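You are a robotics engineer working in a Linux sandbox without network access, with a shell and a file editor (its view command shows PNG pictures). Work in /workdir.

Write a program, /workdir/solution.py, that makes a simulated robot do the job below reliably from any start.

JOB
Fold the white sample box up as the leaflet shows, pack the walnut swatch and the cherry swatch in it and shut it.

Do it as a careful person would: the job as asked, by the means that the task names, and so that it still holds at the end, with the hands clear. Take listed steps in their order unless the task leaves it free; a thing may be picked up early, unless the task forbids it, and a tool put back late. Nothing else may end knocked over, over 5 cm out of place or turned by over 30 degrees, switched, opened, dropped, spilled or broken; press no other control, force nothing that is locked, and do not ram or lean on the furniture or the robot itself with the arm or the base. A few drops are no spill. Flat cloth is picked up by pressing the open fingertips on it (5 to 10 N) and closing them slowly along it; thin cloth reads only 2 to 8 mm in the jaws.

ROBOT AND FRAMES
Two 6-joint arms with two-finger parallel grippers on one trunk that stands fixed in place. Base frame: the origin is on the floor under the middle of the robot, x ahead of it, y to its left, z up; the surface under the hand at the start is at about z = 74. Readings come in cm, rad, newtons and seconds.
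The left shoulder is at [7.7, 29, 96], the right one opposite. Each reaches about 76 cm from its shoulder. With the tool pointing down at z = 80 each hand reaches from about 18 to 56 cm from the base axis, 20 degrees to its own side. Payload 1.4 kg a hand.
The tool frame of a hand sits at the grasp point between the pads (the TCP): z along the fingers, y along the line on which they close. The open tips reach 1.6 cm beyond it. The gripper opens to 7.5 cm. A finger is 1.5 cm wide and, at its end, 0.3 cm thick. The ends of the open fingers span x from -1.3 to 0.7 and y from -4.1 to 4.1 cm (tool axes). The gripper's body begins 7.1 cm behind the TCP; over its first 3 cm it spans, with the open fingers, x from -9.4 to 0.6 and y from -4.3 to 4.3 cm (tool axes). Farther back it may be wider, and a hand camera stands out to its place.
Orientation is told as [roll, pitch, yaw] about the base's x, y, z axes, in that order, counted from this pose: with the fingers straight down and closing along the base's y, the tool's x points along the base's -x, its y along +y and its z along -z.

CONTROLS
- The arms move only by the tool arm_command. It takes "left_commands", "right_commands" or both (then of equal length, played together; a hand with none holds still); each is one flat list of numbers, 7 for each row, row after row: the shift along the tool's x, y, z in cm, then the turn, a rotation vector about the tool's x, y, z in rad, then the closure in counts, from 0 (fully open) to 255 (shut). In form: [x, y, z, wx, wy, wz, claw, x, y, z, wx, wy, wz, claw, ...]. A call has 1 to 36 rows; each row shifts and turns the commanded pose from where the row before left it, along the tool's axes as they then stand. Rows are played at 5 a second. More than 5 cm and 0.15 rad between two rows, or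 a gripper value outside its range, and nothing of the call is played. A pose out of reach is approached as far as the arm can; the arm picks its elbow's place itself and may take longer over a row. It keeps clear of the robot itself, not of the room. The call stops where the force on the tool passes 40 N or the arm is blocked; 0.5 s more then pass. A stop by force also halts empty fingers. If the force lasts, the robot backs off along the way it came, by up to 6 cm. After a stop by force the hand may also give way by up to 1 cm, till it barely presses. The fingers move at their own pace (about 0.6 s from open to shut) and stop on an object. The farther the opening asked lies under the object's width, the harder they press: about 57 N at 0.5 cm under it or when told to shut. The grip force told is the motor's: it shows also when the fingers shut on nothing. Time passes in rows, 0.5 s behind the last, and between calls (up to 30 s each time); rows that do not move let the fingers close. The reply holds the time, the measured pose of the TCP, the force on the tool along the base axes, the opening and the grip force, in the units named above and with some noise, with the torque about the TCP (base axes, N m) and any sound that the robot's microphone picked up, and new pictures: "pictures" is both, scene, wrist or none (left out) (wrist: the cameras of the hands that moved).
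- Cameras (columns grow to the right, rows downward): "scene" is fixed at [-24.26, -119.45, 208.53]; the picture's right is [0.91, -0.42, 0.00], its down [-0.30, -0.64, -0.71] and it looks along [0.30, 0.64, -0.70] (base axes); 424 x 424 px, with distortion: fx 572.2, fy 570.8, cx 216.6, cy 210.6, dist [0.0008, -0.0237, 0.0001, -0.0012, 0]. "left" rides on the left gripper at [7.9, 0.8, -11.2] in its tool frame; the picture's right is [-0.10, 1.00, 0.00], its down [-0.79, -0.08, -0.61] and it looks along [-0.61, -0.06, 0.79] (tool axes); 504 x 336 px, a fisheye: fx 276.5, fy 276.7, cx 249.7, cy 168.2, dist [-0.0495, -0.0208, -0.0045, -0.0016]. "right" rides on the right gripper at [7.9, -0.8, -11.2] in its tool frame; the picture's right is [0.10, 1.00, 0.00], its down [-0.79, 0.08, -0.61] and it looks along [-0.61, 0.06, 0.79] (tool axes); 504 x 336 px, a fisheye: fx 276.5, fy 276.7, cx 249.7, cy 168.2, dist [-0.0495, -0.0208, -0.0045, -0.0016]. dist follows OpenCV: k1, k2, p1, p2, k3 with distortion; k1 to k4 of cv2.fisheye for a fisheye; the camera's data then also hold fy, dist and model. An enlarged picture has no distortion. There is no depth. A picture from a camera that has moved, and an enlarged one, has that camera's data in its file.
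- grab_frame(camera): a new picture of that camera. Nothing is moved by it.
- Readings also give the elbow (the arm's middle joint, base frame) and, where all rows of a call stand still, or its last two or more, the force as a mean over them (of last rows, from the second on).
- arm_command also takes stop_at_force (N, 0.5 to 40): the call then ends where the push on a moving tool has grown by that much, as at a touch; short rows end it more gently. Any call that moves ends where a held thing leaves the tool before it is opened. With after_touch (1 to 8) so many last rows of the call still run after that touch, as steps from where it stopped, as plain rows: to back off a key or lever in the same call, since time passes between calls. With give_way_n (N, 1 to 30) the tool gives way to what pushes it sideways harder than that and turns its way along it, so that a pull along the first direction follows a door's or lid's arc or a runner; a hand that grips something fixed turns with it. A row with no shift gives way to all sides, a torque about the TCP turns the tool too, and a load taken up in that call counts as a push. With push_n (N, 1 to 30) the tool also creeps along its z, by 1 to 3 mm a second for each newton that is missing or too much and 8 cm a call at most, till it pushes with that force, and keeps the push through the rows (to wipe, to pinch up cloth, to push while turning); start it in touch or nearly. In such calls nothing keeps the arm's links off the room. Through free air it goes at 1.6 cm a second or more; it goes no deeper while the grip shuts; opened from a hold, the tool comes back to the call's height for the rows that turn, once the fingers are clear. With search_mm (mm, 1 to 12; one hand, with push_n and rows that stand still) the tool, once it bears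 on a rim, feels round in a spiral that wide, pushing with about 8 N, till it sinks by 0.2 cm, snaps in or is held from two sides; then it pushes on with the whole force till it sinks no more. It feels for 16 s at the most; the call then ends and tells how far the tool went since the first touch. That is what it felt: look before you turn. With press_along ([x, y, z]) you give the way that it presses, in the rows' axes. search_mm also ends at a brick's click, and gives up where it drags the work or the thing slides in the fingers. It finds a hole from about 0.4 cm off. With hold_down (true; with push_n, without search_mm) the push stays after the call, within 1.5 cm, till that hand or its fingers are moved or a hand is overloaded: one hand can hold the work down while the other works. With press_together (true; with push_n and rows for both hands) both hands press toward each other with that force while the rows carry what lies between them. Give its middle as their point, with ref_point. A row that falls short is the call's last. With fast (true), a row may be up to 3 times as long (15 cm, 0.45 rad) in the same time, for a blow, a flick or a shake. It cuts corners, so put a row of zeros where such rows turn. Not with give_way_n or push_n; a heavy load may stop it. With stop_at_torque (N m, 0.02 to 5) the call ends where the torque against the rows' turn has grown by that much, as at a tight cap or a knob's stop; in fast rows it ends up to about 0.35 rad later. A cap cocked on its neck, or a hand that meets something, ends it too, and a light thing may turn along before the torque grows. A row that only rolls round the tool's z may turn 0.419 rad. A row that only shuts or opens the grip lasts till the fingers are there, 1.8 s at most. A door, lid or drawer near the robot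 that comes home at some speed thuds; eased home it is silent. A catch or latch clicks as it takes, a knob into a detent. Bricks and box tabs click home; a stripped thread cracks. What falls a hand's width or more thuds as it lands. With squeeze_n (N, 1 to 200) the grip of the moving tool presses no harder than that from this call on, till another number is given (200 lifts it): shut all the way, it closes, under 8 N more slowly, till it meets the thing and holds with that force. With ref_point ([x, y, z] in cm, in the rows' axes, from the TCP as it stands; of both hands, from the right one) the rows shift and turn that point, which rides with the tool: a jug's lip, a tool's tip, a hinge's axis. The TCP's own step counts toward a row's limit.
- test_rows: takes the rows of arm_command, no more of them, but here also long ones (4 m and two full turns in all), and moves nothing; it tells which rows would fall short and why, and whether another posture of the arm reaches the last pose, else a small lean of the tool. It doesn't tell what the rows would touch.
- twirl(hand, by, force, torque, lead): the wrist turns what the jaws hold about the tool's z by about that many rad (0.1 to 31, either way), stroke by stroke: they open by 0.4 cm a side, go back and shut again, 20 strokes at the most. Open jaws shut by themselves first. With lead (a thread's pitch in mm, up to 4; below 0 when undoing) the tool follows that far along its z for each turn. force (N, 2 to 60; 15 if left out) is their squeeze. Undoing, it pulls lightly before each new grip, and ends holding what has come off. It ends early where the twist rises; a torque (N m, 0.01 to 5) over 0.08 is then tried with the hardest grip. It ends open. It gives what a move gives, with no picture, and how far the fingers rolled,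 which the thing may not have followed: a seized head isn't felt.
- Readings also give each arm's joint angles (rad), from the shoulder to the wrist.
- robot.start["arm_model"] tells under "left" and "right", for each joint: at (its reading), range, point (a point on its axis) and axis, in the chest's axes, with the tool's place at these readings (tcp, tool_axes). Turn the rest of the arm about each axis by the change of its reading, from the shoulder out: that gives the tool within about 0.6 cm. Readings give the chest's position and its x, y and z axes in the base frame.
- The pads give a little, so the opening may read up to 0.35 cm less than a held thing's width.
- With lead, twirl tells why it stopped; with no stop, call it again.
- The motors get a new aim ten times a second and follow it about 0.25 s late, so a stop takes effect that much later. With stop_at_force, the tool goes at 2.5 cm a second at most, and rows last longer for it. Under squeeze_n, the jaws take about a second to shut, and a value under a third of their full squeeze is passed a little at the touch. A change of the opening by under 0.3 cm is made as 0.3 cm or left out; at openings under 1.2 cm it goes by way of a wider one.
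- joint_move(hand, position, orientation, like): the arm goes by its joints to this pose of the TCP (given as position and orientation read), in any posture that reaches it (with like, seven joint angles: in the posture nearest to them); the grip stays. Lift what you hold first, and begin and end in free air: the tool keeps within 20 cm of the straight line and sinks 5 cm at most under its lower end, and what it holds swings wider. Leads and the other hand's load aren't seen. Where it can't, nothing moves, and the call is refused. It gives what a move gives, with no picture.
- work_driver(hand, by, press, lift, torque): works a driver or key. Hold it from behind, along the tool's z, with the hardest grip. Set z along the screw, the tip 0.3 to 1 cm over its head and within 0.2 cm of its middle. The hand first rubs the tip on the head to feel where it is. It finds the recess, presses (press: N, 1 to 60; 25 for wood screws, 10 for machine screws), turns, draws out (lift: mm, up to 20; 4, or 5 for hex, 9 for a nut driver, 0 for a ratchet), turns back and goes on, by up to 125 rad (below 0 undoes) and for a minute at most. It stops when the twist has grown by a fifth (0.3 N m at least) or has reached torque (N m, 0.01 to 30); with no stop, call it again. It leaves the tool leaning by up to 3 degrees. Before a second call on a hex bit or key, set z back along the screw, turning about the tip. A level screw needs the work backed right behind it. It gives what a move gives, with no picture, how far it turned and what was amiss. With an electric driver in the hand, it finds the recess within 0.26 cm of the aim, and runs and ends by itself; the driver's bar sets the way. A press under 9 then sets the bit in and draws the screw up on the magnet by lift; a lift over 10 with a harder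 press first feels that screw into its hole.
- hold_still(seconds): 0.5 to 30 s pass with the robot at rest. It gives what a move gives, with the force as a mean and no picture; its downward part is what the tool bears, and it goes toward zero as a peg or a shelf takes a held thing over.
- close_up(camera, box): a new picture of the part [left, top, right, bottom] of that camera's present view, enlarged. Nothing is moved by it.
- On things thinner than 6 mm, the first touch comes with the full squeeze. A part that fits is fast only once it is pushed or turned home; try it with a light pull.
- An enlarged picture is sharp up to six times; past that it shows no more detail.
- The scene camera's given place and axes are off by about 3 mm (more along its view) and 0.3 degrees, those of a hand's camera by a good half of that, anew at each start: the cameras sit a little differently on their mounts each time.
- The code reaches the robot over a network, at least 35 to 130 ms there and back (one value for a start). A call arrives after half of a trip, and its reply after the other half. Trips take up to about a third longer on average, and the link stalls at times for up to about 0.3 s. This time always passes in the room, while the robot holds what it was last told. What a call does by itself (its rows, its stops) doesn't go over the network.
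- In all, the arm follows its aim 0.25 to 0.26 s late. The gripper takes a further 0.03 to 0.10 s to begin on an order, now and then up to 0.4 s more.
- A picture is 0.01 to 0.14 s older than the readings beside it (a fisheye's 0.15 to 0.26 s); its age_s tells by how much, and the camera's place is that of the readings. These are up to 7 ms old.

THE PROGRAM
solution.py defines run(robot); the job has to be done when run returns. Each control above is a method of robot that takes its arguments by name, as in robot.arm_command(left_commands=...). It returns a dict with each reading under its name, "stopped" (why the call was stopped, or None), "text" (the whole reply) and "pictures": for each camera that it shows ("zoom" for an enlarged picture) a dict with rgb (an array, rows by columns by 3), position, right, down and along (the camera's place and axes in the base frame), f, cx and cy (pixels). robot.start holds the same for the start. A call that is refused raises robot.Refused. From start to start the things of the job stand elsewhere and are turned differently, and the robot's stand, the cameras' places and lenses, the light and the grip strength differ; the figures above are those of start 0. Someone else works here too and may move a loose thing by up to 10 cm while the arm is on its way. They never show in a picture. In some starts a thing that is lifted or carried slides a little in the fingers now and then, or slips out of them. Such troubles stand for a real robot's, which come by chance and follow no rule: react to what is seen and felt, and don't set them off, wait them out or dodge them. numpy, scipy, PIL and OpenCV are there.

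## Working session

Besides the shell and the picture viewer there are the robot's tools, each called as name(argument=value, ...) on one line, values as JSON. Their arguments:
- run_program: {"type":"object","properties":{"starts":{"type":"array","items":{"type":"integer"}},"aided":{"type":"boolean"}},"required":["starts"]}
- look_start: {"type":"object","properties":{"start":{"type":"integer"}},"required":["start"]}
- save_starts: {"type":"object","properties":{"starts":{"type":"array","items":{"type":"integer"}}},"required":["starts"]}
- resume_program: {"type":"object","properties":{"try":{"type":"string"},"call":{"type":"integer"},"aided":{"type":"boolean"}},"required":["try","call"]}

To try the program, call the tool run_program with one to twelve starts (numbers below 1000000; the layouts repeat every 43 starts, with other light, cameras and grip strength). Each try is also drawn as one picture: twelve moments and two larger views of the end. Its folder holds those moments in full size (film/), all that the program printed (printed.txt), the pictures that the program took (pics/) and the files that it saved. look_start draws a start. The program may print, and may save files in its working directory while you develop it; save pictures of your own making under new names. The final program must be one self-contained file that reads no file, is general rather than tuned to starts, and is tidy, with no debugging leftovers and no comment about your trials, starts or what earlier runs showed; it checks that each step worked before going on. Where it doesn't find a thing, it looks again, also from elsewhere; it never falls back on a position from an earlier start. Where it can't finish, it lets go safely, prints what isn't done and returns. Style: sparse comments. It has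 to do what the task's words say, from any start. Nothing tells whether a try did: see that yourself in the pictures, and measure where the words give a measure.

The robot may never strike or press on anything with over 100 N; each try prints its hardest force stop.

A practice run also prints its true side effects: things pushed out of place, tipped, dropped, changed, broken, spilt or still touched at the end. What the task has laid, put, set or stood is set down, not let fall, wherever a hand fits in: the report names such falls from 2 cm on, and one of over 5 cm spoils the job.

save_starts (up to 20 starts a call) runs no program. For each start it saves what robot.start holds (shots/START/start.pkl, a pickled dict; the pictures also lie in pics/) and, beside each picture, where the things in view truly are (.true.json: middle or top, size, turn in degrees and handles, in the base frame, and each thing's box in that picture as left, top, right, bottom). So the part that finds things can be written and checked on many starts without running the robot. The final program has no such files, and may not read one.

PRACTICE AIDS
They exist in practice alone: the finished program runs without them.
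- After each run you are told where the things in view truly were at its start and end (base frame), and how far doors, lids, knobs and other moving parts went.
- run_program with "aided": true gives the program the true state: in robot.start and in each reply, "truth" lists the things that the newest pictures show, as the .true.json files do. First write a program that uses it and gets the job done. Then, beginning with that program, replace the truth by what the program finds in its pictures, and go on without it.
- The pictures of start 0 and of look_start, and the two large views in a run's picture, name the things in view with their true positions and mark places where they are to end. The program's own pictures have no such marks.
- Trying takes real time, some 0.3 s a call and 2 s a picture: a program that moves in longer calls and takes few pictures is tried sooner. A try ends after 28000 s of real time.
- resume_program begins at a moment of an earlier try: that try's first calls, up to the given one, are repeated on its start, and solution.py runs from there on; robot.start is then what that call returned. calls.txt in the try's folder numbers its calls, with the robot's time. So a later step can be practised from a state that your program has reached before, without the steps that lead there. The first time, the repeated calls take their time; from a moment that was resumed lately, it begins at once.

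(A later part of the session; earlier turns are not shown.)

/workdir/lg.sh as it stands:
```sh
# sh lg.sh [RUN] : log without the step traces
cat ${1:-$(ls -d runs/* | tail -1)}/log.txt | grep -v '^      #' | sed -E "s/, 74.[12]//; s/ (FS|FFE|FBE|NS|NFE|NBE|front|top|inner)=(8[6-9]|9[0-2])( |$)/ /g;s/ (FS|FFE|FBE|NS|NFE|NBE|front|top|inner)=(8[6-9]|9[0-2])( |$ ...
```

```bash
cd /workdir && cat src/65_tasks.py src/70_hands.py src/75_eyes.py
```

```text
# Tasks: each stroke with the ways in which it may be done

ALONG = {'inner': (-2.4, -1.2, 0, 1.2, 2.4), 'side': (-5.5, -3, 0, 3, 5.5), 'wing': (19.3, 21, 22.8, 24.5),
         'tuck': (-5.5, -3, 0, 3, 5.5)}
PITCHES = (-28, -14, 0, 14, 28)
FRONT, LID = ['front', 'top', 'inner'], ['back', 'lid', 'tuck']
SIDES, WINGS = ['far side', 'near side'], ['far wing', 'near wing']
EARS = ['near back ear', 'far back ear', 'near front ear', 'far front ear']


def upright(spot, force, width, yaw, lean, towards):
    return 0.5 * np.cos(rad(lean))


def pressing(shape, spots, force):
    """A hand holds the card down with both fingertips."""
    ways = product(spots, range(0, 360, 30), (-40, *PITCHES))
    return Task(shape, press, [(spot, force, OPEN, yaw, pitch, yaw) for spot, yaw, pitch in ways], liking=upright)


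def leaning(shape, spots, force, towards):
    """A hand holds the card down with shut fingers while it leans out of the other one's way."""
    ways = product(spots, [force], [0.0], range(0, 360, 45), (20, 35), (towards - 35, towards, towards + 35))
    return Task(shape, press, ways, liking=upright)


def nipping(shape, name):
    along = ALONG[name.split()[-1]]
    return Task(shape, nip, product([name], along, (1, -1), PITCHES), [name],
                lambda name, at, body, pitch: -abs(pitch) / 40 - abs(at - np.mean(along)) / 50)


def sweeping(shape, name, limit):
    kind, out = name.split()[-1], WAY[NAMES.index(name), 0]
    spots, force = {'side': ([('base', out * u, v) for u in (-5, -1.5) for v in (-6, -3, 0, 3, 6)], 25),
                    'wing': ([('lid', out * u, v) for u in (-5, -1.5) for v in (17, 19.5, 22, 25)], 20),
                    'tuck': ([('lid', u, v) for u in (-4.5, 0, 4.5) for v in (16, 18)], 20)}[kind]
    ways = product([name], [limit], ALONG[kind], (1, -1), PITCHES, ((12, 12), (12, 32), (24, 24)))
    return Task(shape, sweep, ways, [name], lambda *way: -abs(way[4]) / 50 - way[5][0] / 200, pressing(shape, spots, force))


def turning_in(shape, name):
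    end, side = WAY[NAMES.index(name), 1], BLANK[name][0]
    ways = [(name, 1, lean) for lean in (5, 15, 24)] + [(name, -1, lean) for lean in (18, 25, 32)]
    return Task(shape, fold_ear, ways, [name, side], lambda name, body, lean: 0.2 * body - abs(lean - 20) / 100,
                pressing(shape, [('base', u, -end * v) for u in (-4, 0, 4) for v in (2, 6, 10)], 16))


def fronting(shape, stroke):
    return Task(shape, stroke, product((-2.2, 0, 2.2), (1, -1), PITCHES), FRONT + EARS[2:],
                lambda along, body, pitch: -abs(pitch) / 60 - abs(along) / 20,
                leaning(shape, [('base', 0, v) for v in (3, 5.5)], 25, -90))


def in_base(shape):
    return leaning(shape, [('base', u, v) for u in (-4, 0, 4) for v in (-2, 1.5)], 14, 90)


def lifting(shape):
    return Task(shape, lift_lid, product(WINGS, (1, -1), (0, 8, 16)), WINGS, helper=in_base(shape))


def swinging(shape, home):
    helper = in_base(shape)
    if home:
        helper = Task(shape.folded({'back': 90, 'lid': 62}), tuck_in, product((-3, 0, 3), (1, -1), PITCHES), FRONT + LID,
                      lambda along, body, pitch: -abs(pitch) / 40 - abs(along) / 10, nearest=5)
    return Task(shape, swing_lid, product((-3, 0, 3), range(-90, 91, 30), (48, 55), [home]), LID,
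                lambda along, yaw, lean, home: lean / 50 - abs(along) / 20, helper)


def locking(shape):
    return Task(shape, lock_front, product((-2.2, 0, 2.2), (1, -1), PITCHES), FRONT + EARS[2:],
                lambda along, body, pitch: -abs(pitch - 10) / 40 - abs(along) / 10)


def closing(shape):
    return Task(shape, press_lid, product((-3, 0, 3), (1, -1), PITCHES), FRONT + LID,
                lambda along, body, pitch: -abs(pitch) / 40 - abs(along) / 10)


def carrying(shape, swatch, goals):
    """Goals are (pose, height of the floor, height of the approach), the best first."""
    leans = [(0, 0), *product((12, 24, 36), [0]), (12, 180), (24, 180), *product((10,), (-90, 90)),
             *product((18,), (-135, -45, 45, 135))]

    def liking(swatch, goal, body, flip, along, lean):
        rank = [goal is other for other in goals].index(True)
        return -lean[0] / 40 - abs(lean[0] * np.sin(rad(lean[1]))) / 15 - abs(along) / 5 - rank / 20
    return Task(shape, carry, product([swatch], goals, (0, 180), (0, 180), (0, -2.5, 2.5), leans), liking=liking)


# Carrying strokes out

class Hands(Planner):

    def go(self, arm, steps, **options):
        if not self.play({arm: [(arm.solve(step)[1], step.width) for step in steps]}, **options):
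            raise Trouble(f'the {arm.hand} arm was stopped')

    def go_shut(self, arm, steps, **options):
        """The fingers squeeze what they hold, whatever the steps' openings."""
        self.go(arm, [step._replace(width=0.0) for step in steps], **options)

    def near(self, arm, step, within=0.2):
        self.go(arm, [step], wait=1)
        self.settle(arm, arm.solve(step)[0], within)

    def reach(self, arm, step, wait=1):
        """Bring a hand to a step through free air; the other hand makes way if it has to."""
        q, other = arm.solve(step)[0], self.other(arm)
        way = np.linspace(arm.q, q, 8)
        if not other.holding and ball_gap(arm.balls(way, step.width), self.other_balls(arm)).min() < 2:
            self.park(other)
        self.travel(arm, q, None if len(arm.load) else step.width, wait)

    def park(self, arm):
        q = arm.ik(np.array([29, 42 * arm.side, 91.0]), down(0))
        if norm(q - arm.q) > 0.1:
            self.travel(arm, q, wait=0)

    def let_go(self, *arms):
        paths = {}
        for arm in arms:
            if arm.holding:
                step, arm.holding = arm.holding._replace(at=arm.where(arm.holding.point)), None
                paths[arm] = [(arm.solve(step.raised(height))[0], None) for height in (0, 0, 2.5)]
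        if paths:
            self.play(paths, pace=3)

    def withdraw(self):
        """Let go of everything where it is, setting a carried thing down first, and lift both hands."""
        for arm in sorted(self.arms.values(), key=lambda arm: -arm.where()[2]):
            here = Step(arm.where(), arm.fk(arm.q)[1], TIP, min(arm.width + 1, OPEN))
            if len(arm.load) and arm.width > 1:
                here = here._replace(at=np.array([*here.at[:2], self.table + 0.3]))
                self.play({arm: [(arm.solve(here)[0], None)]}, pace=1.5, wait=1)
                here = here._replace(at=arm.where())
            arm.holding, arm.load = None, arm.load[:0]
            self.play({arm: [(arm.solve(here)[0], None), (arm.solve(here)[0], here.width)]}, wait=2, squeeze_n=200)
            if here.at[2] < self.table + 9:
                self.play({arm: [(arm.solve(here.raised(self.table + 10 - here.at[2]))[0], None)]}, pace=2, wait=1)
            if arm.adrift:
                self.resume(arm)

    def follow(self, strokes, gain=0.7, pace=2.5):
        """Take steps one by one, adding to their loads what the last ones turned out to lack."""
        extra = {arm: 0 for arm in strokes}
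        for steps in zip(*strokes.values()):
            paths = {arm: [(arm.solve(step)[1] + extra[arm], step.width)] for arm, step in zip(strokes, steps)}
            if not self.play(paths, pace=pace):
                raise Trouble('an arm was stopped')
            for arm, step in zip(strokes, steps):
                lag = step.at - arm.where(step.point)
                self.trace(arm, step, lag)  # DEV
                if step.force[2] < -6 and lag[2] < 0.5:
                    step = step._replace(at=step.at - lag[2] * Z)
                extra[arm] = 0.7 * extra[arm] + gain * (arm.solve(step)[0] - arm.q)
                strain = norm(arm.fk(arm.q + extra[arm])[0] - arm.fk(arm.q)[0])
                extra[arm] *= 4 / max(strain, 4)


# Looking

class Swatch:
    def __init__(self, pose, floor, shade):
        self.pose, self.floor, self.shade = pose, floor, shade

    @property
    def block(self):
        return np.array([*self.pose[:2], self.floor + SWATCH[2] / 2]), SWATCH / 2, turn(Z, self.pose[2])


def swatch_border(pose, floor):
    return oblong(*SWATCH[:2])[0] @ turn(Z, pose[2]).T + [*pose[:2], floor]


def evidence(box):
    return box.found - box.missed


def sound(box):
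    return box.found > 40 and box.found > 1.3 * box.missed


class Eyes(Hands):
    fresh = False  # nothing has touched the box since it was last seen as a whole

    def look(self, arm, *guesses, reach=13):
        """Fit the box to a new picture from each guess of its creases, and seek it if it is not where it was."""
        self.view = view = self.snap(arm)
        guesses = guesses or [{}]
        box = max((self.box.fitted(view, folds) for folds in guesses), key=evidence)
        if box.found < 2.5 * box.missed and reach:
            self.box.place(view, self.box.x)
            pose, _ = search([view], box_rim(self.box.shape().folded(guesses[0])), paler, self.box.pose, reach, 30, 0.4)
            moved = max((self.box.fitted(view, folds, pose) for folds in guesses), key=evidence)
            box = moved if sound(moved) and evidence(moved) > max(evidence(box), 0) + 30 else box
        self.trace_look(view, box, guesses)  # DEV
        if sound(box):
            self.adopt(box)
        self.box.place(view, self.box.x)
        return box

    def wood(self, view):
        """The table's colour in a view."""
        grid = np.stack(np.meshgrid(np.arange(18., 80, 2), np.arange(-50., 50, 2), [self.table]), -1).reshape(-1, 3)
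        colours = view.colours(grid[None, self.inland(grid) > 2])[0]
        tone = colours[:, 2] - colours[:, 0]
        return np.nanmedian(colours[tone <= np.nanpercentile(tone, 40)], 0)

    def misfit(self, view, box, names, limits):
        """A function that tells how many square cm of a view contradict given angles of these creases."""
        box.place(view, box.x)
        for swatch in self.swatches:
            view.blank_out(*swatch.block)
        shape, eye, moving = box.shape(), view.eye, CARRIED[[NAMES.index(name) for name in names]].any(0)
        rim = np.flatnonzero(moving[EDGE_PANEL])[::4]
        swept = np.vstack([shape.folded(dict(zip(names, angles))).edge(rim, 0 * rim)[0]
                           for angles in self.random.uniform(*limits, (60, len(names)))])
        within = np.zeros(view.tone.shape, np.uint8)
        cv2.fillConvexPoly(within, cv2.convexHull(view.project(swept)[0].clip(-999, 1999).astype(np.int32)), 1)
        pixels = np.argwhere(cv2.dilate(within, np.ones((9, 9))) & np.isfinite(view.tone))
        chosen = tuple(self.random.permutation(pixels)[:9000].T)
        rays = view.rays[chosen] @ view.M.T
        area = (view.project(swept.mean(0))[1] / view.f) ** 2 * max(len(pixels) / 9000, 1)
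        faces = view.colours(shape.edge(RIM, 0 * RIM)[0][None] * 0.8 + 0.2 * shape.t[0])[0]
        card, wood = np.nanpercentile(faces[:, 2] - faces[:, 0], 60), self.wood(view) @ [-1, 0, 1]
        brown = np.nan_to_num((card - view.tone) / max(card - wood, 0.15))
        brown = np.clip(1.6 * brown + cv2.morphologyEx(brown, cv2.MORPH_TOPHAT, np.ones((5, 5))) - 0.55, 0, 1)[chosen]
        ground = eye + rays * ((self.table - eye[2]) / np.minimum(rays[:, 2], -0.01))[:, None]
        leaflet = block_gap(with_radii(np.linspace(ground, (ground + eye) / 2, 8, axis=1), 0), *self.things['leaflet'])
        bare = (1 - brown) * (self.inland(ground) > 1) * (ground[:, 0] > 19) * (leaflet > 1.5)
        still = shape.cast(eye, rays, ~moving)

        def misfit(angles):
            first, cut = shape.folded(dict(zip(names, angles))).cast(eye, rays, moving, still)
            return area * np.where(np.isinf(first), bare, np.abs(cut - brown)).sum()
        return misfit

    def confirm(self, arm):
        """Check from where a hand is that the box still stands as planned with."""
        before = self.box.pose
        self.box.may_have_moved(0.3, 1)
        box = self.look(arm)
        if norm((self.box.pose - before) * [1, 1, 0.2]) > 2 or box.missed > max(box.found, 30) and not self.fresh:
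            raise Trouble('the box is not where it was')

    def gazes(self, target, names=(), distance=27):
        """Bring a camera to one place after the other from which it sees a point and these creases; yields its arm."""
        shape, tried = self.box.shape(), []
        task = Task(shape, gaze, product([target], distance + np.array([0, -5, 5]), range(-120, 121, 30), (0, 15, 30, 45)))
        eyes = task.steps.tcp[:, 0] + task.steps.R[:, 0] @ [7.9, 0, -11.2]
        merits = [shape.insight(eye, names) - abs(far - distance) / 8 - lean / 60
                  for eye, (_, far, _, lean) in zip(eyes, task.options)]
        for _ in range(3):
            choices = []
            for arm in self.arms.values():
                good, room, _ = self.rate(arm, task)
                for i in good[room > GOOD]:
                    step, = task.way(shape, task.options[i])
                    cost = 0.4 * norm(arm.solve(step)[0] - arm.q) + sum(max(0, 3 - norm(eyes[i] - eyes[j]) / 6) for j in tried)
                    choices.append((cost - merits[i], arm, step, i))
            if choices:
                _, arm, step, i = min(choices, key=lambda choice: choice[0])
                tried.append(i)
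                self.let_go(*self.arms.values())
                self.park(self.other(arm))
                with suppress(Trouble):
                    self.reach(arm, step, wait=2)
                yield arm

    def locate(self, arm=None):
        """Find the box again: from where a hand is, else from better places."""
        self.box.may_have_moved(0.4, 1.5)
        self.fresh = False
        if not arm or (box := self.look(arm)).found < max(60, 2.5 * box.missed):
            if not any(sound(self.look(arm)) for arm in self.gazes(self.box.shape().t[0])):
                raise Trouble('the box cannot be made out')
            self.fresh = True

    def inspect(self, *guesses):
        """Find out where the box is and how some creases stand, from as many places as it takes."""
        names, misfits, self.fresh = list(guesses[0]), [], False
        limits = np.array([(-50, 112) if 'ear' in name else (0, 120 if name == 'inner' else 110) for name in names]).T
        starts = np.array([[folds[name] for name in names] for folds in guesses])
        self.box.expect(guesses[0], 6)
        self.box.may_have_moved(0.4, 1.5)
        shape = self.box.shape()
        middle = np.mean([shape.at(name, *np.mean(BLANK[name][3][0], 0)) for name in names], 0)
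        for arm in self.gazes(0.75 * middle + 0.25 * shape.t[0], names):
            box, view = self.look(arm, *guesses), self.snap(arm, NARROW)
            misfit = self.misfit(view, box.fitted(view), names, limits)
            angles, margin = likeliest(lambda some: sum(f(some) for f in (misfit, *misfits)), starts, limits, self.random)
            box = box.fitted(view, dict(zip(names, angles)), sigma=3)
            self.trace_inspect(view, box, guesses, angles, margin)  # DEV
            if sound(box):
                self.adopt(box)
                misfits.append(misfit)
                if margin > 1:
                    break
        if not misfits:
            raise Trouble('the box cannot be made out')
        self.fresh = True

    def survey(self):
        """Find the blank, the leaflet, the table's edges and the swatches."""
        self.things['leaflet'] = leaflet_block([45, 0, 0], TABLE, 200)
        self.box.put([38, 10, 0], 20, 90)
        views = []
        for x, y, z, yaw, lean in ((30, 26, 104, -12, 38), (35, 14, 96, 70, 8), (33, 22, 97, 20, 25)):
            for arm in sorted(self.arms.values(), key=lambda arm: -arm.side * arm.where()[1]):
                if y < 20:
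                    self.park(self.other(arm))
                R = down(arm.side * yaw, lean, arm.side * yaw)
                self.reach(arm, Step(np.array([x, arm.side * y, z]), R, ZERO), wait=2)
                views.append(self.snap(arm))
            fits = []
            for view in (view for view in views if view.arm.hand == 'left'):
                pose, _ = search([view], box_rim(self.box.shape()), paler, self.box.pose, 28, 180, 0.4)
                fits.append(self.box.fitted(view, pose=pose))
            if len(views) > 2 and max(map(evidence, fits)) > 120:
                break
        else:
            raise Trouble('the blank was not found')
        self.box.put(max(fits, key=evidence).pose, 2, 5)
        for view in views * 2:
            if sound(box := self.box.fitted(view)):
                self.adopt(box)
        for view in views:
            self.box.place(view, self.box.x * ~np.isin(np.arange(len(self.box.x)), self.box.own(view.arm)[6:12]))
        shape = self.box.shape()
        self.top = table_outline(views, shape)
        pose, merit = search(views, leaflet_rim(self.table), paler, np.array([60, 15, 0]), 30, 45, 0.4,
                             lambda places: shape.gap(with_radii(places[:, None] + self.table * Z, 0)) > 2)
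        self.things['leaflet'] = leaflet_block(pose, self.table, LEAFLET[0] if merit > 0.3 else 200)
        self.trace_survey(views, pose, merit)  # DEV
        self.find_swatches(views)

    def spot(self, view, pose, reach, floor):
        """The likeliest swatch near a pose in a view, apart from the known ones; None if there is none."""
        def allowed(places):
            apart = [block_gap(with_radii(places[:, None] + s.block[0] * Z, 0), *s.block) > 2 for s in self.swatches]
            return np.all([self.inland(places) > 1, places[:, 0] > 16, *apart], 0)

        for swatch in self.swatches:
            view.blank_out(*swatch.block)
        wood = self.wood(view)
        pose, _ = search([view], swatch_rim(floor, True), redder_than(wood), pose, reach, 90, 0.4, allowed)
        pose, merit = search([view], swatch_rim(floor), redder_than(wood), pose, 1.5, 12, 0.1)
        self.trace_spot(view, pose, merit)  # DEV
        if merit > 0.62:
            points, out = swatch_rim(floor)(view, pose)
            inside = (points - 0.5 * out) @ turn(Z, pose[2]).T + [*pose[:2], 0]
            return Swatch(pose, floor, np.nanmedian((view.colours(inside[None]) - wood) @ [1, 0, -1]))

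    def note(self, swatch):
        self.swatches.append(swatch)
        self.things[swatch] = swatch.block

    def forget(self, swatch):
        self.swatches.remove(swatch)
        del self.things[swatch]

    def review(self):
        """Look at each swatch from close by, so that their shades compare."""
        for swatch in list(self.swatches):
            self.forget(swatch)
            self.find_swatches(first=[swatch.pose[:2]])

    def find_swatches(self, views=(), first=()):
        """Look till both swatches are known."""
        def more():
            yield from sorted(views, key=lambda view: view.arm.side)
            for x, y in (*first, (52, -16), (30, -20), (48, 5), (45, -35), (28, 5), (40, 30), (62, -10), (25, -35)):
                arm = next(self.gazes(np.array([x, y, self.table]), distance=30), None)
                if arm:
                    self.look(arm)
                    yield self.view

        views_left = more()
        while len(self.swatches) < 2:
            view = next(views_left, None)
            if view is None:
                raise Trouble('a swatch was not found')
            while len(self.swatches) < 2 and (swatch := self.spot(view, np.array([42, -5, 0]), 40, self.table)):
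                self.note(swatch)
```

```bash
cd /workdir && cat src/78_move.py; cat dev/dbg.py dev/full.py mk.sh lg2.sh
```

```text
# Moving the box and the swatches

class Mover(Eyes):

    def hold(self, arm, step):
        self.reach(arm, step.raised(2.5), wait=2)
        self.confirm(arm)
        self.press(arm, step)

    def press(self, arm, step):
        self.near(arm, step.raised(0.7), 0.4)
        arm.holding = step
        self.go(arm, [step.raised(0), step], pace=2)

    def draggers(self, way, angle):
        """For each hand that is needed, the steps that shift the box, and turn it if two hands can."""
        shape = self.box.shape()
        spots = [(name, u, v) for name, v in (('base', -4), ('base', 0), ('base', 4), ('front', -10.5), ('inner', -15.5),
                                              ('lid', 16), ('lid', 23)) for u in (-5, 0, 5) if name in shape.flat()]

        def ways(share, turned, force, width):
            task = Task(shape, drag, product([share * way], [turned], spots, [force], [width], range(-120, 121, 30),
                                             (-14, 0, 14, 28, 40)))
            for arm in self.arms.values():
                good, merit, balls = self.rate(arm, task)
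                merit = np.where(merit > 0.2, merit - 0.3 * (1 + task.steps.R[good, 0, 2, 2]), -1)
                yield [(merit[i], arm, task.way(shape, task.options[good[i]]), balls[1, i])
                       for i in np.argsort(-merit)[:150] if merit[i] > 0]

        for share in (1, 0.6, 0.3) if abs(angle) > 4 else ():
            left, right = ways(share, share * angle, 8, 0.0)
            pairs = [(min(a[0], b[0], 1) + min(span, 30) / 20, a, b) for a, b in product(left, right)
                     if (span := norm(a[2][0].at - b[2][0].at)) > 16]
            for _, a, b in sorted(pairs, key=lambda pair: -pair[0])[:600]:
                if min(map(ball_gap, a[3], b[3])) > 1.5:
                    return {a[1]: a[2], b[1]: b[2]}
        for share in (1, 0.6, 0.3):
            singles = sum(ways(share, 0, 9, 5.0), [])
            if singles:
                _, arm, steps, _ = max(singles, key=lambda way: way[0] - 0.03 * norm(way[2][0].at - shape.at('base', 0, 5)))
                return {arm: steps}
        raise Trouble('the box is out of reach')

    def slide(self, way, angle):
        """Drag the box; returns a hand that is above it."""
        strokes, centre = self.draggers(way, angle), self.box.shape().t[0]
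        for arm, steps in strokes.items():
            if len(strokes) == 1:
                self.park(self.other(arm))
            self.hold(arm, steps[0])
        try:
            self.follow({arm: steps[1:] for arm, steps in strokes.items()}, pace=1)
        finally:
            before = np.array([steps[0].at for steps in strokes.values()])
            after = np.array([arm.where(steps[0].point) for arm, steps in strokes.items()])
            angle = (bearing(after[-1] - after[0]) - bearing(before[-1] - before[0]) + 180) % 360 - 180
            way = after.mean(0) + turn(Z, angle) @ (centre - before.mean(0)) - centre
            self.box.x[[0, 1, 5]] += 0.85 * np.array([*way[:2], rad(angle)])
            self.box.may_have_moved(0.5 + 0.07 * norm(way), 3)
        for arm, steps in strokes.items():
            arm.holding = steps[-1]
        self.let_go(*strokes)
        return arm

    def relocate(self, lines):
        way, angle = self.best_move(lines)
        goal = self.box.pose + [*way[:2], angle]
        self.trace_move(goal)  # DEV
        for _ in range(8):
            x, y, angle = goal - self.box.pose
            if np.hypot(x, y) < 1 and abs(angle) < 4:
                break
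            self.locate(self.slide(np.array([x, y, 0]), angle))

    def vacant(self, pose, swatch):
        """Room that a swatch would have on the table."""
        balls = with_radii(swatch_border(pose, self.table), 0)
        return min(self.inland(balls).min(), self.box.shape().gap(balls),
                   *(block_gap(balls, *block) for thing, block in self.things.items() if thing is not swatch))

    def nudge(self, swatch):
        """Drag a swatch that cannot be gripped where it lies to where it can."""
        top = Shape(np.eye(3), np.array([*swatch.pose[:2], swatch.floor + SWATCH[2] - CARD]), np.zeros(len(NAMES)))
        least = min(self.vacant(swatch.pose, swatch) - 0.2, 1.5)
        ways = [7 * heading(degrees) for degrees in range(0, 360, 20)]
        ways = [way for way in ways if all(self.vacant(swatch.pose + f * way, swatch) > least for f in (0.5, 1))]
        task = Task(top, drag, product(ways or [ZERO], [0], [('base', 0, 0)], [7], [2.0], range(-90, 91, 30), (*PITCHES, 40)),
                    liking=lambda way, *rest: -norm((swatch.pose + way)[:2] - [40, -25]) / 3)
        plan = self.plan(task)
        if not ways or plan.merit < BARE:
            raise Trouble('a swatch is out of reach')
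        steps = task.way(top, plan.option)
        self.reach(plan.arm, steps[0].raised(2.5))
        self.press(plan.arm, steps[0])
        self.follow({plan.arm: steps[1:]}, pace=1)
        self.let_go(plan.arm)
        return steps[-1].at[:2]

    def carry(self, swatch, goals):
        """Carry a swatch to the best of the goals (pose, floor, height of the approach); returns where it went."""
        shape = self.box.shape()
        task = carrying(shape, swatch, goals)
        merit, arm, option, _ = self.plan(task)
        if merit < FAIR:
            return self.nudge(swatch)
        self.park(self.other(arm))
        self.reach(arm, task.way(shape, option)[0], wait=2)
        self.look(arm)
        seen = self.spot(self.view, swatch.pose, 4, swatch.floor)
        turned = seen and (seen.pose[2] - swatch.pose[2] + 90) % 180 - 90
        if not seen or norm(seen.pose[:2] - swatch.pose[:2]) > 2.5 or abs(turned) > 12:
            return swatch.pose[:2]
        seen.pose[2] = swatch.pose[2] + turned
        _, over, pick, above, close, put = task.way(shape, (seen, *option[1:]))
        self.near(arm, over)
        self.go(arm, [pick], pace=2, wait=1)
        self.grip(arm, 0, wait=0, squeeze_n=30)
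        if abs(arm.width - SWATCH[1] + 0.15) > 0.45:
            raise Trouble('a swatch was missed')
        middles = seen.block[0] + np.multiply.outer([-4.6, -2.3, 0, 2.3, 4.6], heading(seen.pose[2]))
        arm.load = with_radii((middles - pick.tcp) @ pick.R, SWATCH[2] / 2)
        self.go_shut(arm, [over], pace=2)
        self.reach(arm, above)
        self.go_shut(arm, [close], wait=1)
        self.settle(arm, arm.solve(close)[0])
        self.go_shut(arm, [put._replace(force=-3 * Z)], pace=2, wait=1)
        arm.load = arm.load[:0]
        self.go(arm, [put, put], wait=1, squeeze_n=200)
        self.go(arm, [put.raised(7)], pace=3, wait=2)
        self.look(arm)
        pose, floor, _ = option[1]
        if seen := self.spot(self.view, pose, 3, floor):
            self.note(seen)
        return pose[:2]

    def deliver(self, goals):
        """Carry the swatches, walnut first, as long as goals(swatch) names places for one."""
        for _ in range(12):
            left = [swatch for swatch in self.swatches if goals(swatch)]
            if not left:
                return
            swatch = min(left, key=lambda swatch: swatch.shade)
            places, place = goals(swatch), swatch.pose[:2]
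            self.forget(swatch)
            try:
                place = self.carry(swatch, places)
            except (Trouble, self.robot.Refused) as trouble:
                self.trace_trouble(trouble)  # DEV
                place = next((arm.where()[:2] for arm in self.arms.values() if len(arm.load)), place)
                self.withdraw()
            self.find_swatches(first=[place])
        raise Trouble('a swatch could not be carried')

    def aside(self, swatch):
        """Places that are more out of the box's way than where a swatch lies."""
        edge = swatch_border(swatch.pose, 0)[:, 1].max()
        poses = [np.array([x, y, 0]) for x, y in product(range(30, 55, 2), (-37, -34, -31, -28, -22, -14)) if y < edge - 6]
        poses = sorted((pose for pose in poses if edge > -25 and self.vacant(pose, swatch) > 1.8),
                       key=lambda pose: pose[1] + abs(pose[0] - 50) / 3)
        return [(pose, self.table, 3.5) for pose in poses[:3] + poses[3::len(poses) // 3 + 1]]

    def packed(self, swatch):
        shape = self.box.shape()
        u, v, _ = ((swatch_border(swatch.pose, 0) - shape.t[0]) @ shape.R[0]).T
        return np.abs(u).max() < 9 and -6.8 < v.min() and v.max() < 8.4

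    def inside(self, swatch):
        """The free places in the box for a swatch that is not packed."""
        poses = [np.array([*self.box.shape().at('base', u, 1.0)[:2], self.box.pose[2] + 90]) for u in (3.7, -3.7)]
        other, = (other for other in self.swatches if other is not swatch)
        poses.sort(key=lambda pose: -norm(pose[:2] - other.pose[:2]))
        return [] if self.packed(swatch) else [(pose, self.table + CARD, 7) for pose in poses[:2 - self.packed(other)]]


import pickle, os, sys, time, io
np.set_printoptions(precision=2, suppress=True, linewidth=170)
SHORT = {'left side': 'near side', 'right side': 'far side', 'left front ear': 'near front ear', 'right front ear': 'far front ear',
         'left back ear': 'near back ear', 'right back ear': 'far back ear', 'front wall': 'front', 'wall top': 'top', 'inner wall': 'inner',
         'back wall': 'back', 'lid': 'lid', 'lid flap': 'tuck', 'left lid wing': 'near wing', 'right lid wing': 'far wing'}
ABBR = {n: ''.join(w[0] for w in n.split()).upper() if ' ' in n else n for n in NAMES}
def truth(rep): return {t['name'].replace('white sample box ', ''): t for t in rep.get('truth', [])}
def true_angles(rep): return {SHORT[n]: t['now'] for n, t in truth(rep).items() if n in SHORT}
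def log(*a):
    with open('log.txt', 'a') as f: print(*a, file=f)
class Counted:
    def __init__(s, robot, n=0): s.r = robot; s.n = n; s.start = robot.start; s.Refused = robot.Refused
    def __getattr__(s, k):
        f = getattr(s.r, k)
        def g(*a, **kw):
            s.n += 1
            try: rep = f(*a, **kw)
            except s.Refused as e: log('   !! #%d REFUSED' % s.n, k, str(e)[:200]); raise
            if k != 'close_up':
                odd = [l for l in rep['text'].split('\n') if not l.startswith(('time_s', 'left_', 'right_', 'chest', 'left joints', 'right joints', 'stops so far'))]
                if odd: log('   !! #%d' % s.n, k, ' | '.join(odd)[:300])
            return rep
        return g
class Pk(pickle.Pickler):
    def persistent_id(s, o):
        if isinstance(o, type) and globals().get(o.__name__) is o and o.__name__ not in ('Counter', 'Rotation'): return o.__name__
        if isinstance(o, Counted): return 'ROBOT'
class Un(pickle.Unpickler):
    def persistent_load(s, n): return globals().get(n)
def dumps(o): b = io.BytesIO(); Pk(b).dump(o); return b.getvalue()
def load_all(path):
    out = []
    with open(path, 'rb') as f:
        while f.peek(1): out.append(Un(f).load())
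    return out
def local(c, p): s = c.box.shape(); return s.R[0].T @ (p - s.t[0])
def draw(view, box):
    box.place(view, box.x); im = view.rgb[..., ::-1].copy(); shape = box.shape()
    idx, P, uv, n = view.borders(shape); off, st = view.edges(uv, n, np.full(len(uv), 2.0))
    for p, s in zip(uv, st): cv2.circle(im, tuple(int(v * 16) for v in p), 14, (0, 200, 0) if s > 0.25 else (0, 0, 255), -1, cv2.LINE_AA, 4)
    return im
def revive(rec):
    """A view from a dumped record."""
    v = View(dict(rec['pic'], rgb=cv2.imdecode(rec['png'], 1)), rec['balls']); v.arm, v.q, v.mount = rec['arm'], rec['q'], rec['mount']; return v
class Dev(Job):
    verbose = 1; T = {}; dump = True
    def take(c, reply):
        Job.take(c, reply); c.T = c.T | true_angles(reply)
    def snap(c, arm, box=WIDE):
        view = Job.snap(c, arm, box); o = c.other(arm); p, R = read_pose(c.reply, arm.hand); M = R @ view.mount[1]
        view.rec = dict(n=c.robot.n, png=cv2.imencode('.png', view.rgb)[1], arm=deepcopy(arm), q=view.q, mount=view.mount, balls=o.balls(o.q)[len(HAND):], box=deepcopy(c.box), truth=truth(c.reply), T=c.T,
                        pic=dict(f=view.f, cx=view.centre[0], cy=view.centre[1], position=p + R @ view.mount[0], right=M[:, 0], down=M[:, 1], along=M[:, 2]))
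        return view
    def save(c, view, **more):
        if c.dump:
            with open('looks.pkl', 'ab') as f: f.write(dumps(view.rec | more))
    def err(c, box):
        t = truth(c.reply).get('white sample box')
        if not t: return '(%.1f %.1f %.0f)' % tuple(box.pose) + ' '.join('%s=%.0f' % (ABBR[k], box.angle(k)) for k in NAMES if abs(box.angle(k)) > 3 and not 86 < box.angle(k) < 94)
        e = box.pose - [*t['centre'][:2], t['yaw']]
        return 'err(%.1f %.1f %.0f) ' % (e[0], e[1], (e[2] + 180) % 360 - 180) + ' '.join('%s=%.0f/%.0f' % (ABBR[k], box.angle(k), v) for k, v in c.T.items() if abs(box.angle(k) - v) > 3)
    def trace_look(c, view, box, guesses):
        c.save(view, guesses=guesses, got=box); name = next(iter(guesses[0]), None)
        log('  #%d look %s %d/%d%s' % (c.robot.n, view.arm.hand[0], box.found, box.missed, '' if sound(box) else ' UNSOUND'), c.err(box))
    def trace_inspect(c, view, box, guesses, angles, margin):
        c.save(view, guesses=guesses, got=box, narrow=True); names = list(guesses[0])
        log('  #%d NARROW %d/%d%s m%.1f' % (c.robot.n, box.found, box.missed, '' if sound(box) else ' UNSOUND', margin), ABBR[names[0]], angles.round(), np.round([box.angle(n) for n in names]), 'true', np.round([c.T.get(n, np.nan) for n in names]), 'eye', local(c, view.eye).round())
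    def trace_survey(c, views, pose, merit):
        for v in views: c.save(v, survey=True)
        log('survey', c.box.pose, c.err(c.box), 'z %.2f' % c.table, 'leaflet', pose, '%.2f' % merit, 'table', c.top[0].min(0), c.top[0].max(0), [deg(a.offset).round(1) for a in c.arms.values()])
        for k, t in truth(c.robot.start).items():
            if 'swatch' in k or 'leaflet' in k: log('   true', k, t['centre'], t['yaw'])
    def trace_spot(c, view, pose, merit):
        ts = [t for k, t in truth(c.reply).items() if 'swatch' in k]; t = min(ts, key=lambda t: norm(t['centre'][:2] - pose[:2]), default=None)
        log('  #%d spot' % view.rec['n'], pose, '%.2f' % merit, t and (t['name'][:3], t['centre'], t['yaw'], t['tilt']))
    def trace_move(c, goal): log('#%d MOVE' % c.robot.n, c.box.pose, '->', goal)
    def trace_trouble(c, e): log('#%d TROUBLE' % c.robot.n, repr(e), c.state())
    def trace_plan(c, name, do, plan):
        log('#%d %s %s: %s %s merit %.2f help %s' % (c.robot.n, do.__name__.upper(), name, plan.arm.hand, plan.option, plan.merit, plan.help))
    def state(c):
        t = truth(c.reply).get('white sample box')
        return 't=%.0f ' % c.reply['time_s'] + ' '.join('%s=%.0f' % (ABBR[k], c.T[k]) for k in NAMES if k in c.T and abs(c.T[k]) > 1.5) + ' ' + str(t and (*t['centre'], t['yaw'], t['tilt']))
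    def trace_done(c):
        log('#%d = %s' % (c.robot.n, c.state()), '| est', c.err(c.box))
        if c.dump:
            os.makedirs('st', exist_ok=True); open('st/%d.pkl' % c.robot.n, 'wb').write(dumps({k: v for k, v in c.__dict__.items() if k != 'view'} | {'n': c.robot.n}))
    def trace(c, arm, step, lag):
        if not c.verbose: return
        B = c.box.shape().R[0]; _, _, pts, ax = arm.fk(arm.q); at = arm.where(step.point); W = np.array([70, 130, 100, 10, 10, 10]); t = truth(c.reply).get('white sample box')
        F = np.linalg.lstsq(cross(ax, at - pts) / W[:, None], (arm.aim - arm.reading) * SERVO / W, rcond=None)[0]
        ch = {k: v for k, v in c.T.items() if abs(v - c.__dict__.setdefault('shown', {}).get(k, 0)) > 1}; c.shown.update(ch)
        log('      #%d %s at %s lag %s F %s ff %s w%.1f' % (c.robot.n, arm.hand[0], local(c, at).round(1), (lag @ B).round(1), (F @ B).round(0), (step.force @ B).round(0), arm.width), ' '.join('%s=%.0f' % (ABBR[k], v) for k, v in ch.items()), t and (*t['centre'][:2], t['yaw']))
    def carry(c, swatch, goals):
        log('#%d CARRY' % c.robot.n, swatch.pose, 'shade %.2f' % swatch.shade, '->', goals[0][0] if goals else None); out = Job.carry(c, swatch, goals); log('   to', out); return out
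    def note(c, swatch): log('   note', swatch.pose, 'shade %.2f' % swatch.shade); Job.note(c, swatch)
    def nudge(c, swatch): log('   NUDGE'); return Job.nudge(c, swatch)
    def find_swatches(c, *a, **k): Job.find_swatches(c, *a, **k); c.trace_done()
    def slide(c, way, angle): log('  #%d slide' % c.robot.n, way, '%.0f' % angle); return Job.slide(c, way, angle)
    def stages(c):
        w = lambda lines, names: lambda: c.work(lines, names)
        return dict(survey=c.survey, clear=lambda: c.deliver(c.aside), inner=w(c.front_chores, ['inner']), sides=w(c.flap_chores, SIDES), ears=w(c.ear_chores, EARS), front=w(c.front_chores, ['front wall']),
                    wings=w(c.flap_chores, WINGS + ['tuck']), back=w(c.lid_chores, ['back wall']), pack=lambda: (c.review(), c.deliver(c.inside)), lid=w(c.lid_chores, ['lid']))
def restore(path, robot=None, cls=None):
    d = load_all(path)[0]; c = (cls or Dev).__new__(cls or Dev); c.__dict__.update(d); c.view = None
    if robot: c.robot = Counted(robot, d['n']); c.take(robot.start)
    return c
def drive(c, first='survey', last='lid'):
    S = c.stages(); names = list(S); t0 = time.time()
    try:
        for k in names[names.index(first):names.index(last) + 1]: log('== %s (real %.0f s, cpu %.0f s)' % (k, time.time() - t0, time.process_time())); S[k]()
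        log('FINISHED', c.state()); print('finished')
    except (Trouble, c.robot.Refused) as e:
        log('GAVE UP in', k, repr(e), c.state()); print('gave up in', k, e); c.withdraw()
    for arm in c.arms.values(): c.park(arm)
    log('END', c.state())
def run(robot): drive(Dev(Counted(robot)))
cat src/[0-8]*.py dev/dbg.py "$@" > solution.py
# compact log: sh lg2.sh RUN [FROM_CALL]
sh lg.sh runs/$1 | awk -v from=${2:-0} '{ if (match($0, /#[0-9]+/)) n = substr($0, RSTART + 1, RLENGTH - 1) + 0; if (n >= from) print }' | grep -vE ' look .*[0-9] err|note \[|   to \[|   true | spot ' | sed -E 's/np.float64//g; s/ help .*//; s/\| est /|/' | cut -c1-${3:-150}
```

```bash
cd /workdir && sh lg2.sh 067_start2 640 170 | head -120
```

```text
   !! #643 arm_command right hand out of reach, approached as far as the arm can: row 2 (row 2: the arm would meet the other arm; short by 1.4 cm and 0.035 rad)
#643 TROUBLE Trouble('the right arm was stopped') t=1138 top=94 inner=85 tuck=50 FW=94 NW=15 (36.9, -9.4, -11.0, 0)
  #651 NARROW 350/19 m8.6 NW [16.] [16.] true [15.] eye [-29.  10.  18.]
#651 = t=1150 top=94 inner=85 tuck=50 FW=94 NW=15 (36.9, -9.4, -11.0, 0) |err(0.7 -0.5 -0) top=79/94 inner=90/85
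#651 CARRY_OVER near wing: left ('near wing', 180, 24.5, 1, 0, (24, 24)) merit 0.62
  #681 NARROW 338/13 m4.3 NW [92.] [92.] true [92.] eye [-14.   8.  28.]
#681 = t=1196 top=94 inner=85 tuck=50 FW=94 NW=92 (36.9, -9.3, -11.0, 0) |err(0.8 -0.6 -1) top=79/94 inner=90/85
== back (real 2009 s, cpu 207 s)
#681 LIFT back wall: left ('near wing', -1, 0) merit 1.50
  #701 NARROW 191/27 m1.8 back [13.  0.] [13. -0.] true [14. -1.] eye [-6. -9. 19.]
#701 = t=1231 top=94 inner=85 back=14 tuck=50 FW=94 NW=90 (36.9, -9.3, -11.0, 0) |err(0.9 -0.5 -1) top=79/94 inner=90/85 NW=95/90
#701 SWING back wall: left (0, -90, 55, False) merit 1.06
  #707 look l 84/145 UNSOUND err(0.9 -0.7 -0) top=78/94 inner=90/85 NW=95/90
  #721 NARROW 141/64 m6.0 back [ 4. 46.] [ 5. 47.] true [33.  0.] eye [-3. 31. 22.]
#721 = t=1267 top=94 inner=85 back=33 tuck=51 FW=94 NW=90 (36.9, -9.3, -11.0, 0) |err(0.7 -0.8 -1) NS=94/90 top=76/94 inner=91/85 back=5/33 NW=94/90 lid=47/0
== pack (real 2122 s, cpu 217 s)
  #724 look r 70/72 UNSOUND err(0.8 -0.7 -1) NS=94/90 top=76/94 inner=91/85 back=6/33 NW=94/90 lid=47/0
#724 = t=1277 top=94 inner=85 back=33 tuck=51 FW=94 NW=90 (36.9, -9.3, -11.0, 0) |err(0.7 -0.8 -1) NS=94/90 top=76/94 inner=91/85 back=5/33 NW=94/90 lid=47/0
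#726 = t=1281 top=94 inner=85 back=33 tuck=51 FW=94 NW=90 (36.9, -9.3, -11.0, 0) |err(0.8 -0.8 -1) NS=94/90 top=76/94 inner=91/85 back=6/33 NW=94/90 lid=47/0
#726 CARRY [ 50.19 -37.19   0.  ] shade 0.10 -> [34.27 -8.34 78.2 ]
  #744 look r 41/33 UNSOUND err(0.8 -0.8 -1) NS=94/90 top=76/94 inner=91/85 back=6/33 NW=94/90 lid=47/0
#744 = t=1306 top=94 inner=85 back=33 tuck=51 FW=94 NW=90 (36.9, -9.3, -11.0, 0) |err(0.8 -0.8 -1) NS=94/90 top=76/94 inner=91/85 back=6/33 NW=94/90 lid=46/0
#744 CARRY [ 36.15 -37.04  -2.6 ] shade 0.36 -> [34.3  -8.34 78.21]
#758 = t=1328 top=94 inner=85 back=33 tuck=51 FW=94 NW=90 (36.9, -9.3, -11.0, 0) |err(0.8 -0.7 -1) NS=94/90 top=76/94 inner=91/85 back=6/33 NW=94/90 lid=47/0
== lid (real 2198 s, cpu 222 s)
#758 SHUT lid: left (0, -30, 55, True) merit 1.25
  #765 look l 219/201 UNSOUND err(0.6 -0.3 -1) NS=93/90 top=75/94 inner=91/85 back=5/33 NW=95/90 lid=47/0 tuck=50/55
  #777 look r 37/106 UNSOUND err(0.8 -0.6 -1) top=76/94 inner=91/86 back=90/27 NW=95/90 lid=59/-1 tuck=51/66
  #802 NARROW 286/7 m0.1 back [20.  0. 56.] [20. -0. 56.] true [21. -2. 66.] eye [-14.  17.  21.]
  #805 NARROW 175/20 m0.1 back [21.  0. 54.] [22.  0. 54.] true [21. -2. 66.] eye [ 6. 21. 22.]
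  #809 NARROW 254/26 m0.2 back [20.  0. 67.] [20. -1. 68.] true [21. -2. 66.] eye [-11. -10.  26.]
#809 = t=1407 top=94 back=21 lid=-2 tuck=66 FW=94 NW=90 (37.0, -9.9, -13.0, 0) |err(0.7 -0.7 -1) top=70/94 inner=91/86
#809 TROUBLE Trouble('there is no place for the box where both hands reach it') t=1407 top=94 back=21 lid=-2 tuck=66 FW=94 NW=90 (37.0, -9.9, -13.0, 0)
#813 = t=1423 top=94 back=21 lid=-2 tuck=66 FW=94 NW=90 (37.0, -9.9, -13.0, 0) |err(0.9 -0.6 -1) top=70/94 inner=92/86 NW=93/90
#813 SWING lid: left (3, -30, 48, False) merit 0.10
   !! #828 arm_command the right forearm leant on something, up to 5 N
  #834 NARROW 16/74 UNSOUND m2.2 back [ 27. 110.] [ 27. 111.] true [35.  0.] eye [-4. 31. 22.]
  #837 NARROW 361/164 m16.6 back [18. 24.] [18. 24.] true [35.  0.] eye [-14.  26.  21.]
#837 = t=1464 top=94 back=35 tuck=50 FW=94 NW=90 (37.0, -9.9, -13.0, 0) |err(0.7 -0.6 -1) top=70/94 inner=89/86 back=18/35 lid=24/0 tuck=64/50
#837 SHUT lid: left (0, -30, 48, True) merit 1.50
  #879 look l 57/161 UNSOUND err(3.4 10.2 2) top=71/94 back=82/49 NW=93/90 lid=78/37 tuck=90/66
  #880 NARROW 51/253 UNSOUND m0.2 back [110.  36.  62.] [108.  34.  63.] true [49. 37. 66.] eye [-14.  16.  21.]
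  #882 look l 22/85 UNSOUND err(2.7 10.4 3) top=71/94 back=38/49 NW=93/90 lid=20/37 tuck=55/66
  #883 NARROW 1/125 UNSOUND m0.4 back [101.   0.  91.] [101.  -0.  91.] true [49. 37. 66.] eye [ 6. 20. 22.]
  #886 look r 83/170 UNSOUND err(3.7 10.3 -0) top=71/94 back=93/40 NW=93/90 lid=87/32 tuck=90/65
  #887 NARROW 93/169 UNSOUND m0.7 back [93. 17. 30.] [93. 17. 31.] true [40. 32. 65.] eye [-11. -11.  26.]
#887 TROUBLE Trouble('the box cannot be made out') t=1541 top=94 back=40 lid=32 tuck=65 FW=93 NW=90 (34.8, -21.3, -16.0, 0)
  #892 look l 23/129 UNSOUND err(2.2 10.3 2) top=71/94 back=27/40 NW=93/90
  #893 NARROW 13/319 UNSOUND m3.6 back [ 1. 24. 94.] [ 1. 24. 94.] true [40. 32. 65.] eye [-4. 28. 28.]
  #895 look l 63/296 UNSOUND err(3.4 10.1 3) top=71/94 back=37/40 NW=93/90 lid=38/32
  #896 NARROW 5/159 UNSOUND m0.2 back [109.   6.  87.] [109.   6.  87.] true [40. 32. 65.] eye [-20.  19.  23.]
  #899 look r 46/143 UNSOUND err(3.5 9.5 -1) top=71/94 back=93/35 NW=93/90 lid=87/27 tuck=90/58
  #900 NARROW 23/136 UNSOUND m0.5 back [16. 89. 92.] [17. 90. 92.] true [35. 27. 58.] eye [-11.   2.  28.]
GAVE UP in lid Trouble('the box cannot be made out') t=1574 top=94 back=35 lid=27 tuck=58 FW=93 NW=90 (34.7, -21.1, -15.0, 0)
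END t=1586 top=94 back=35 lid=27 tuck=66 FW=93 NW=90 (36.6, -21.3, -23.0, 0)
```

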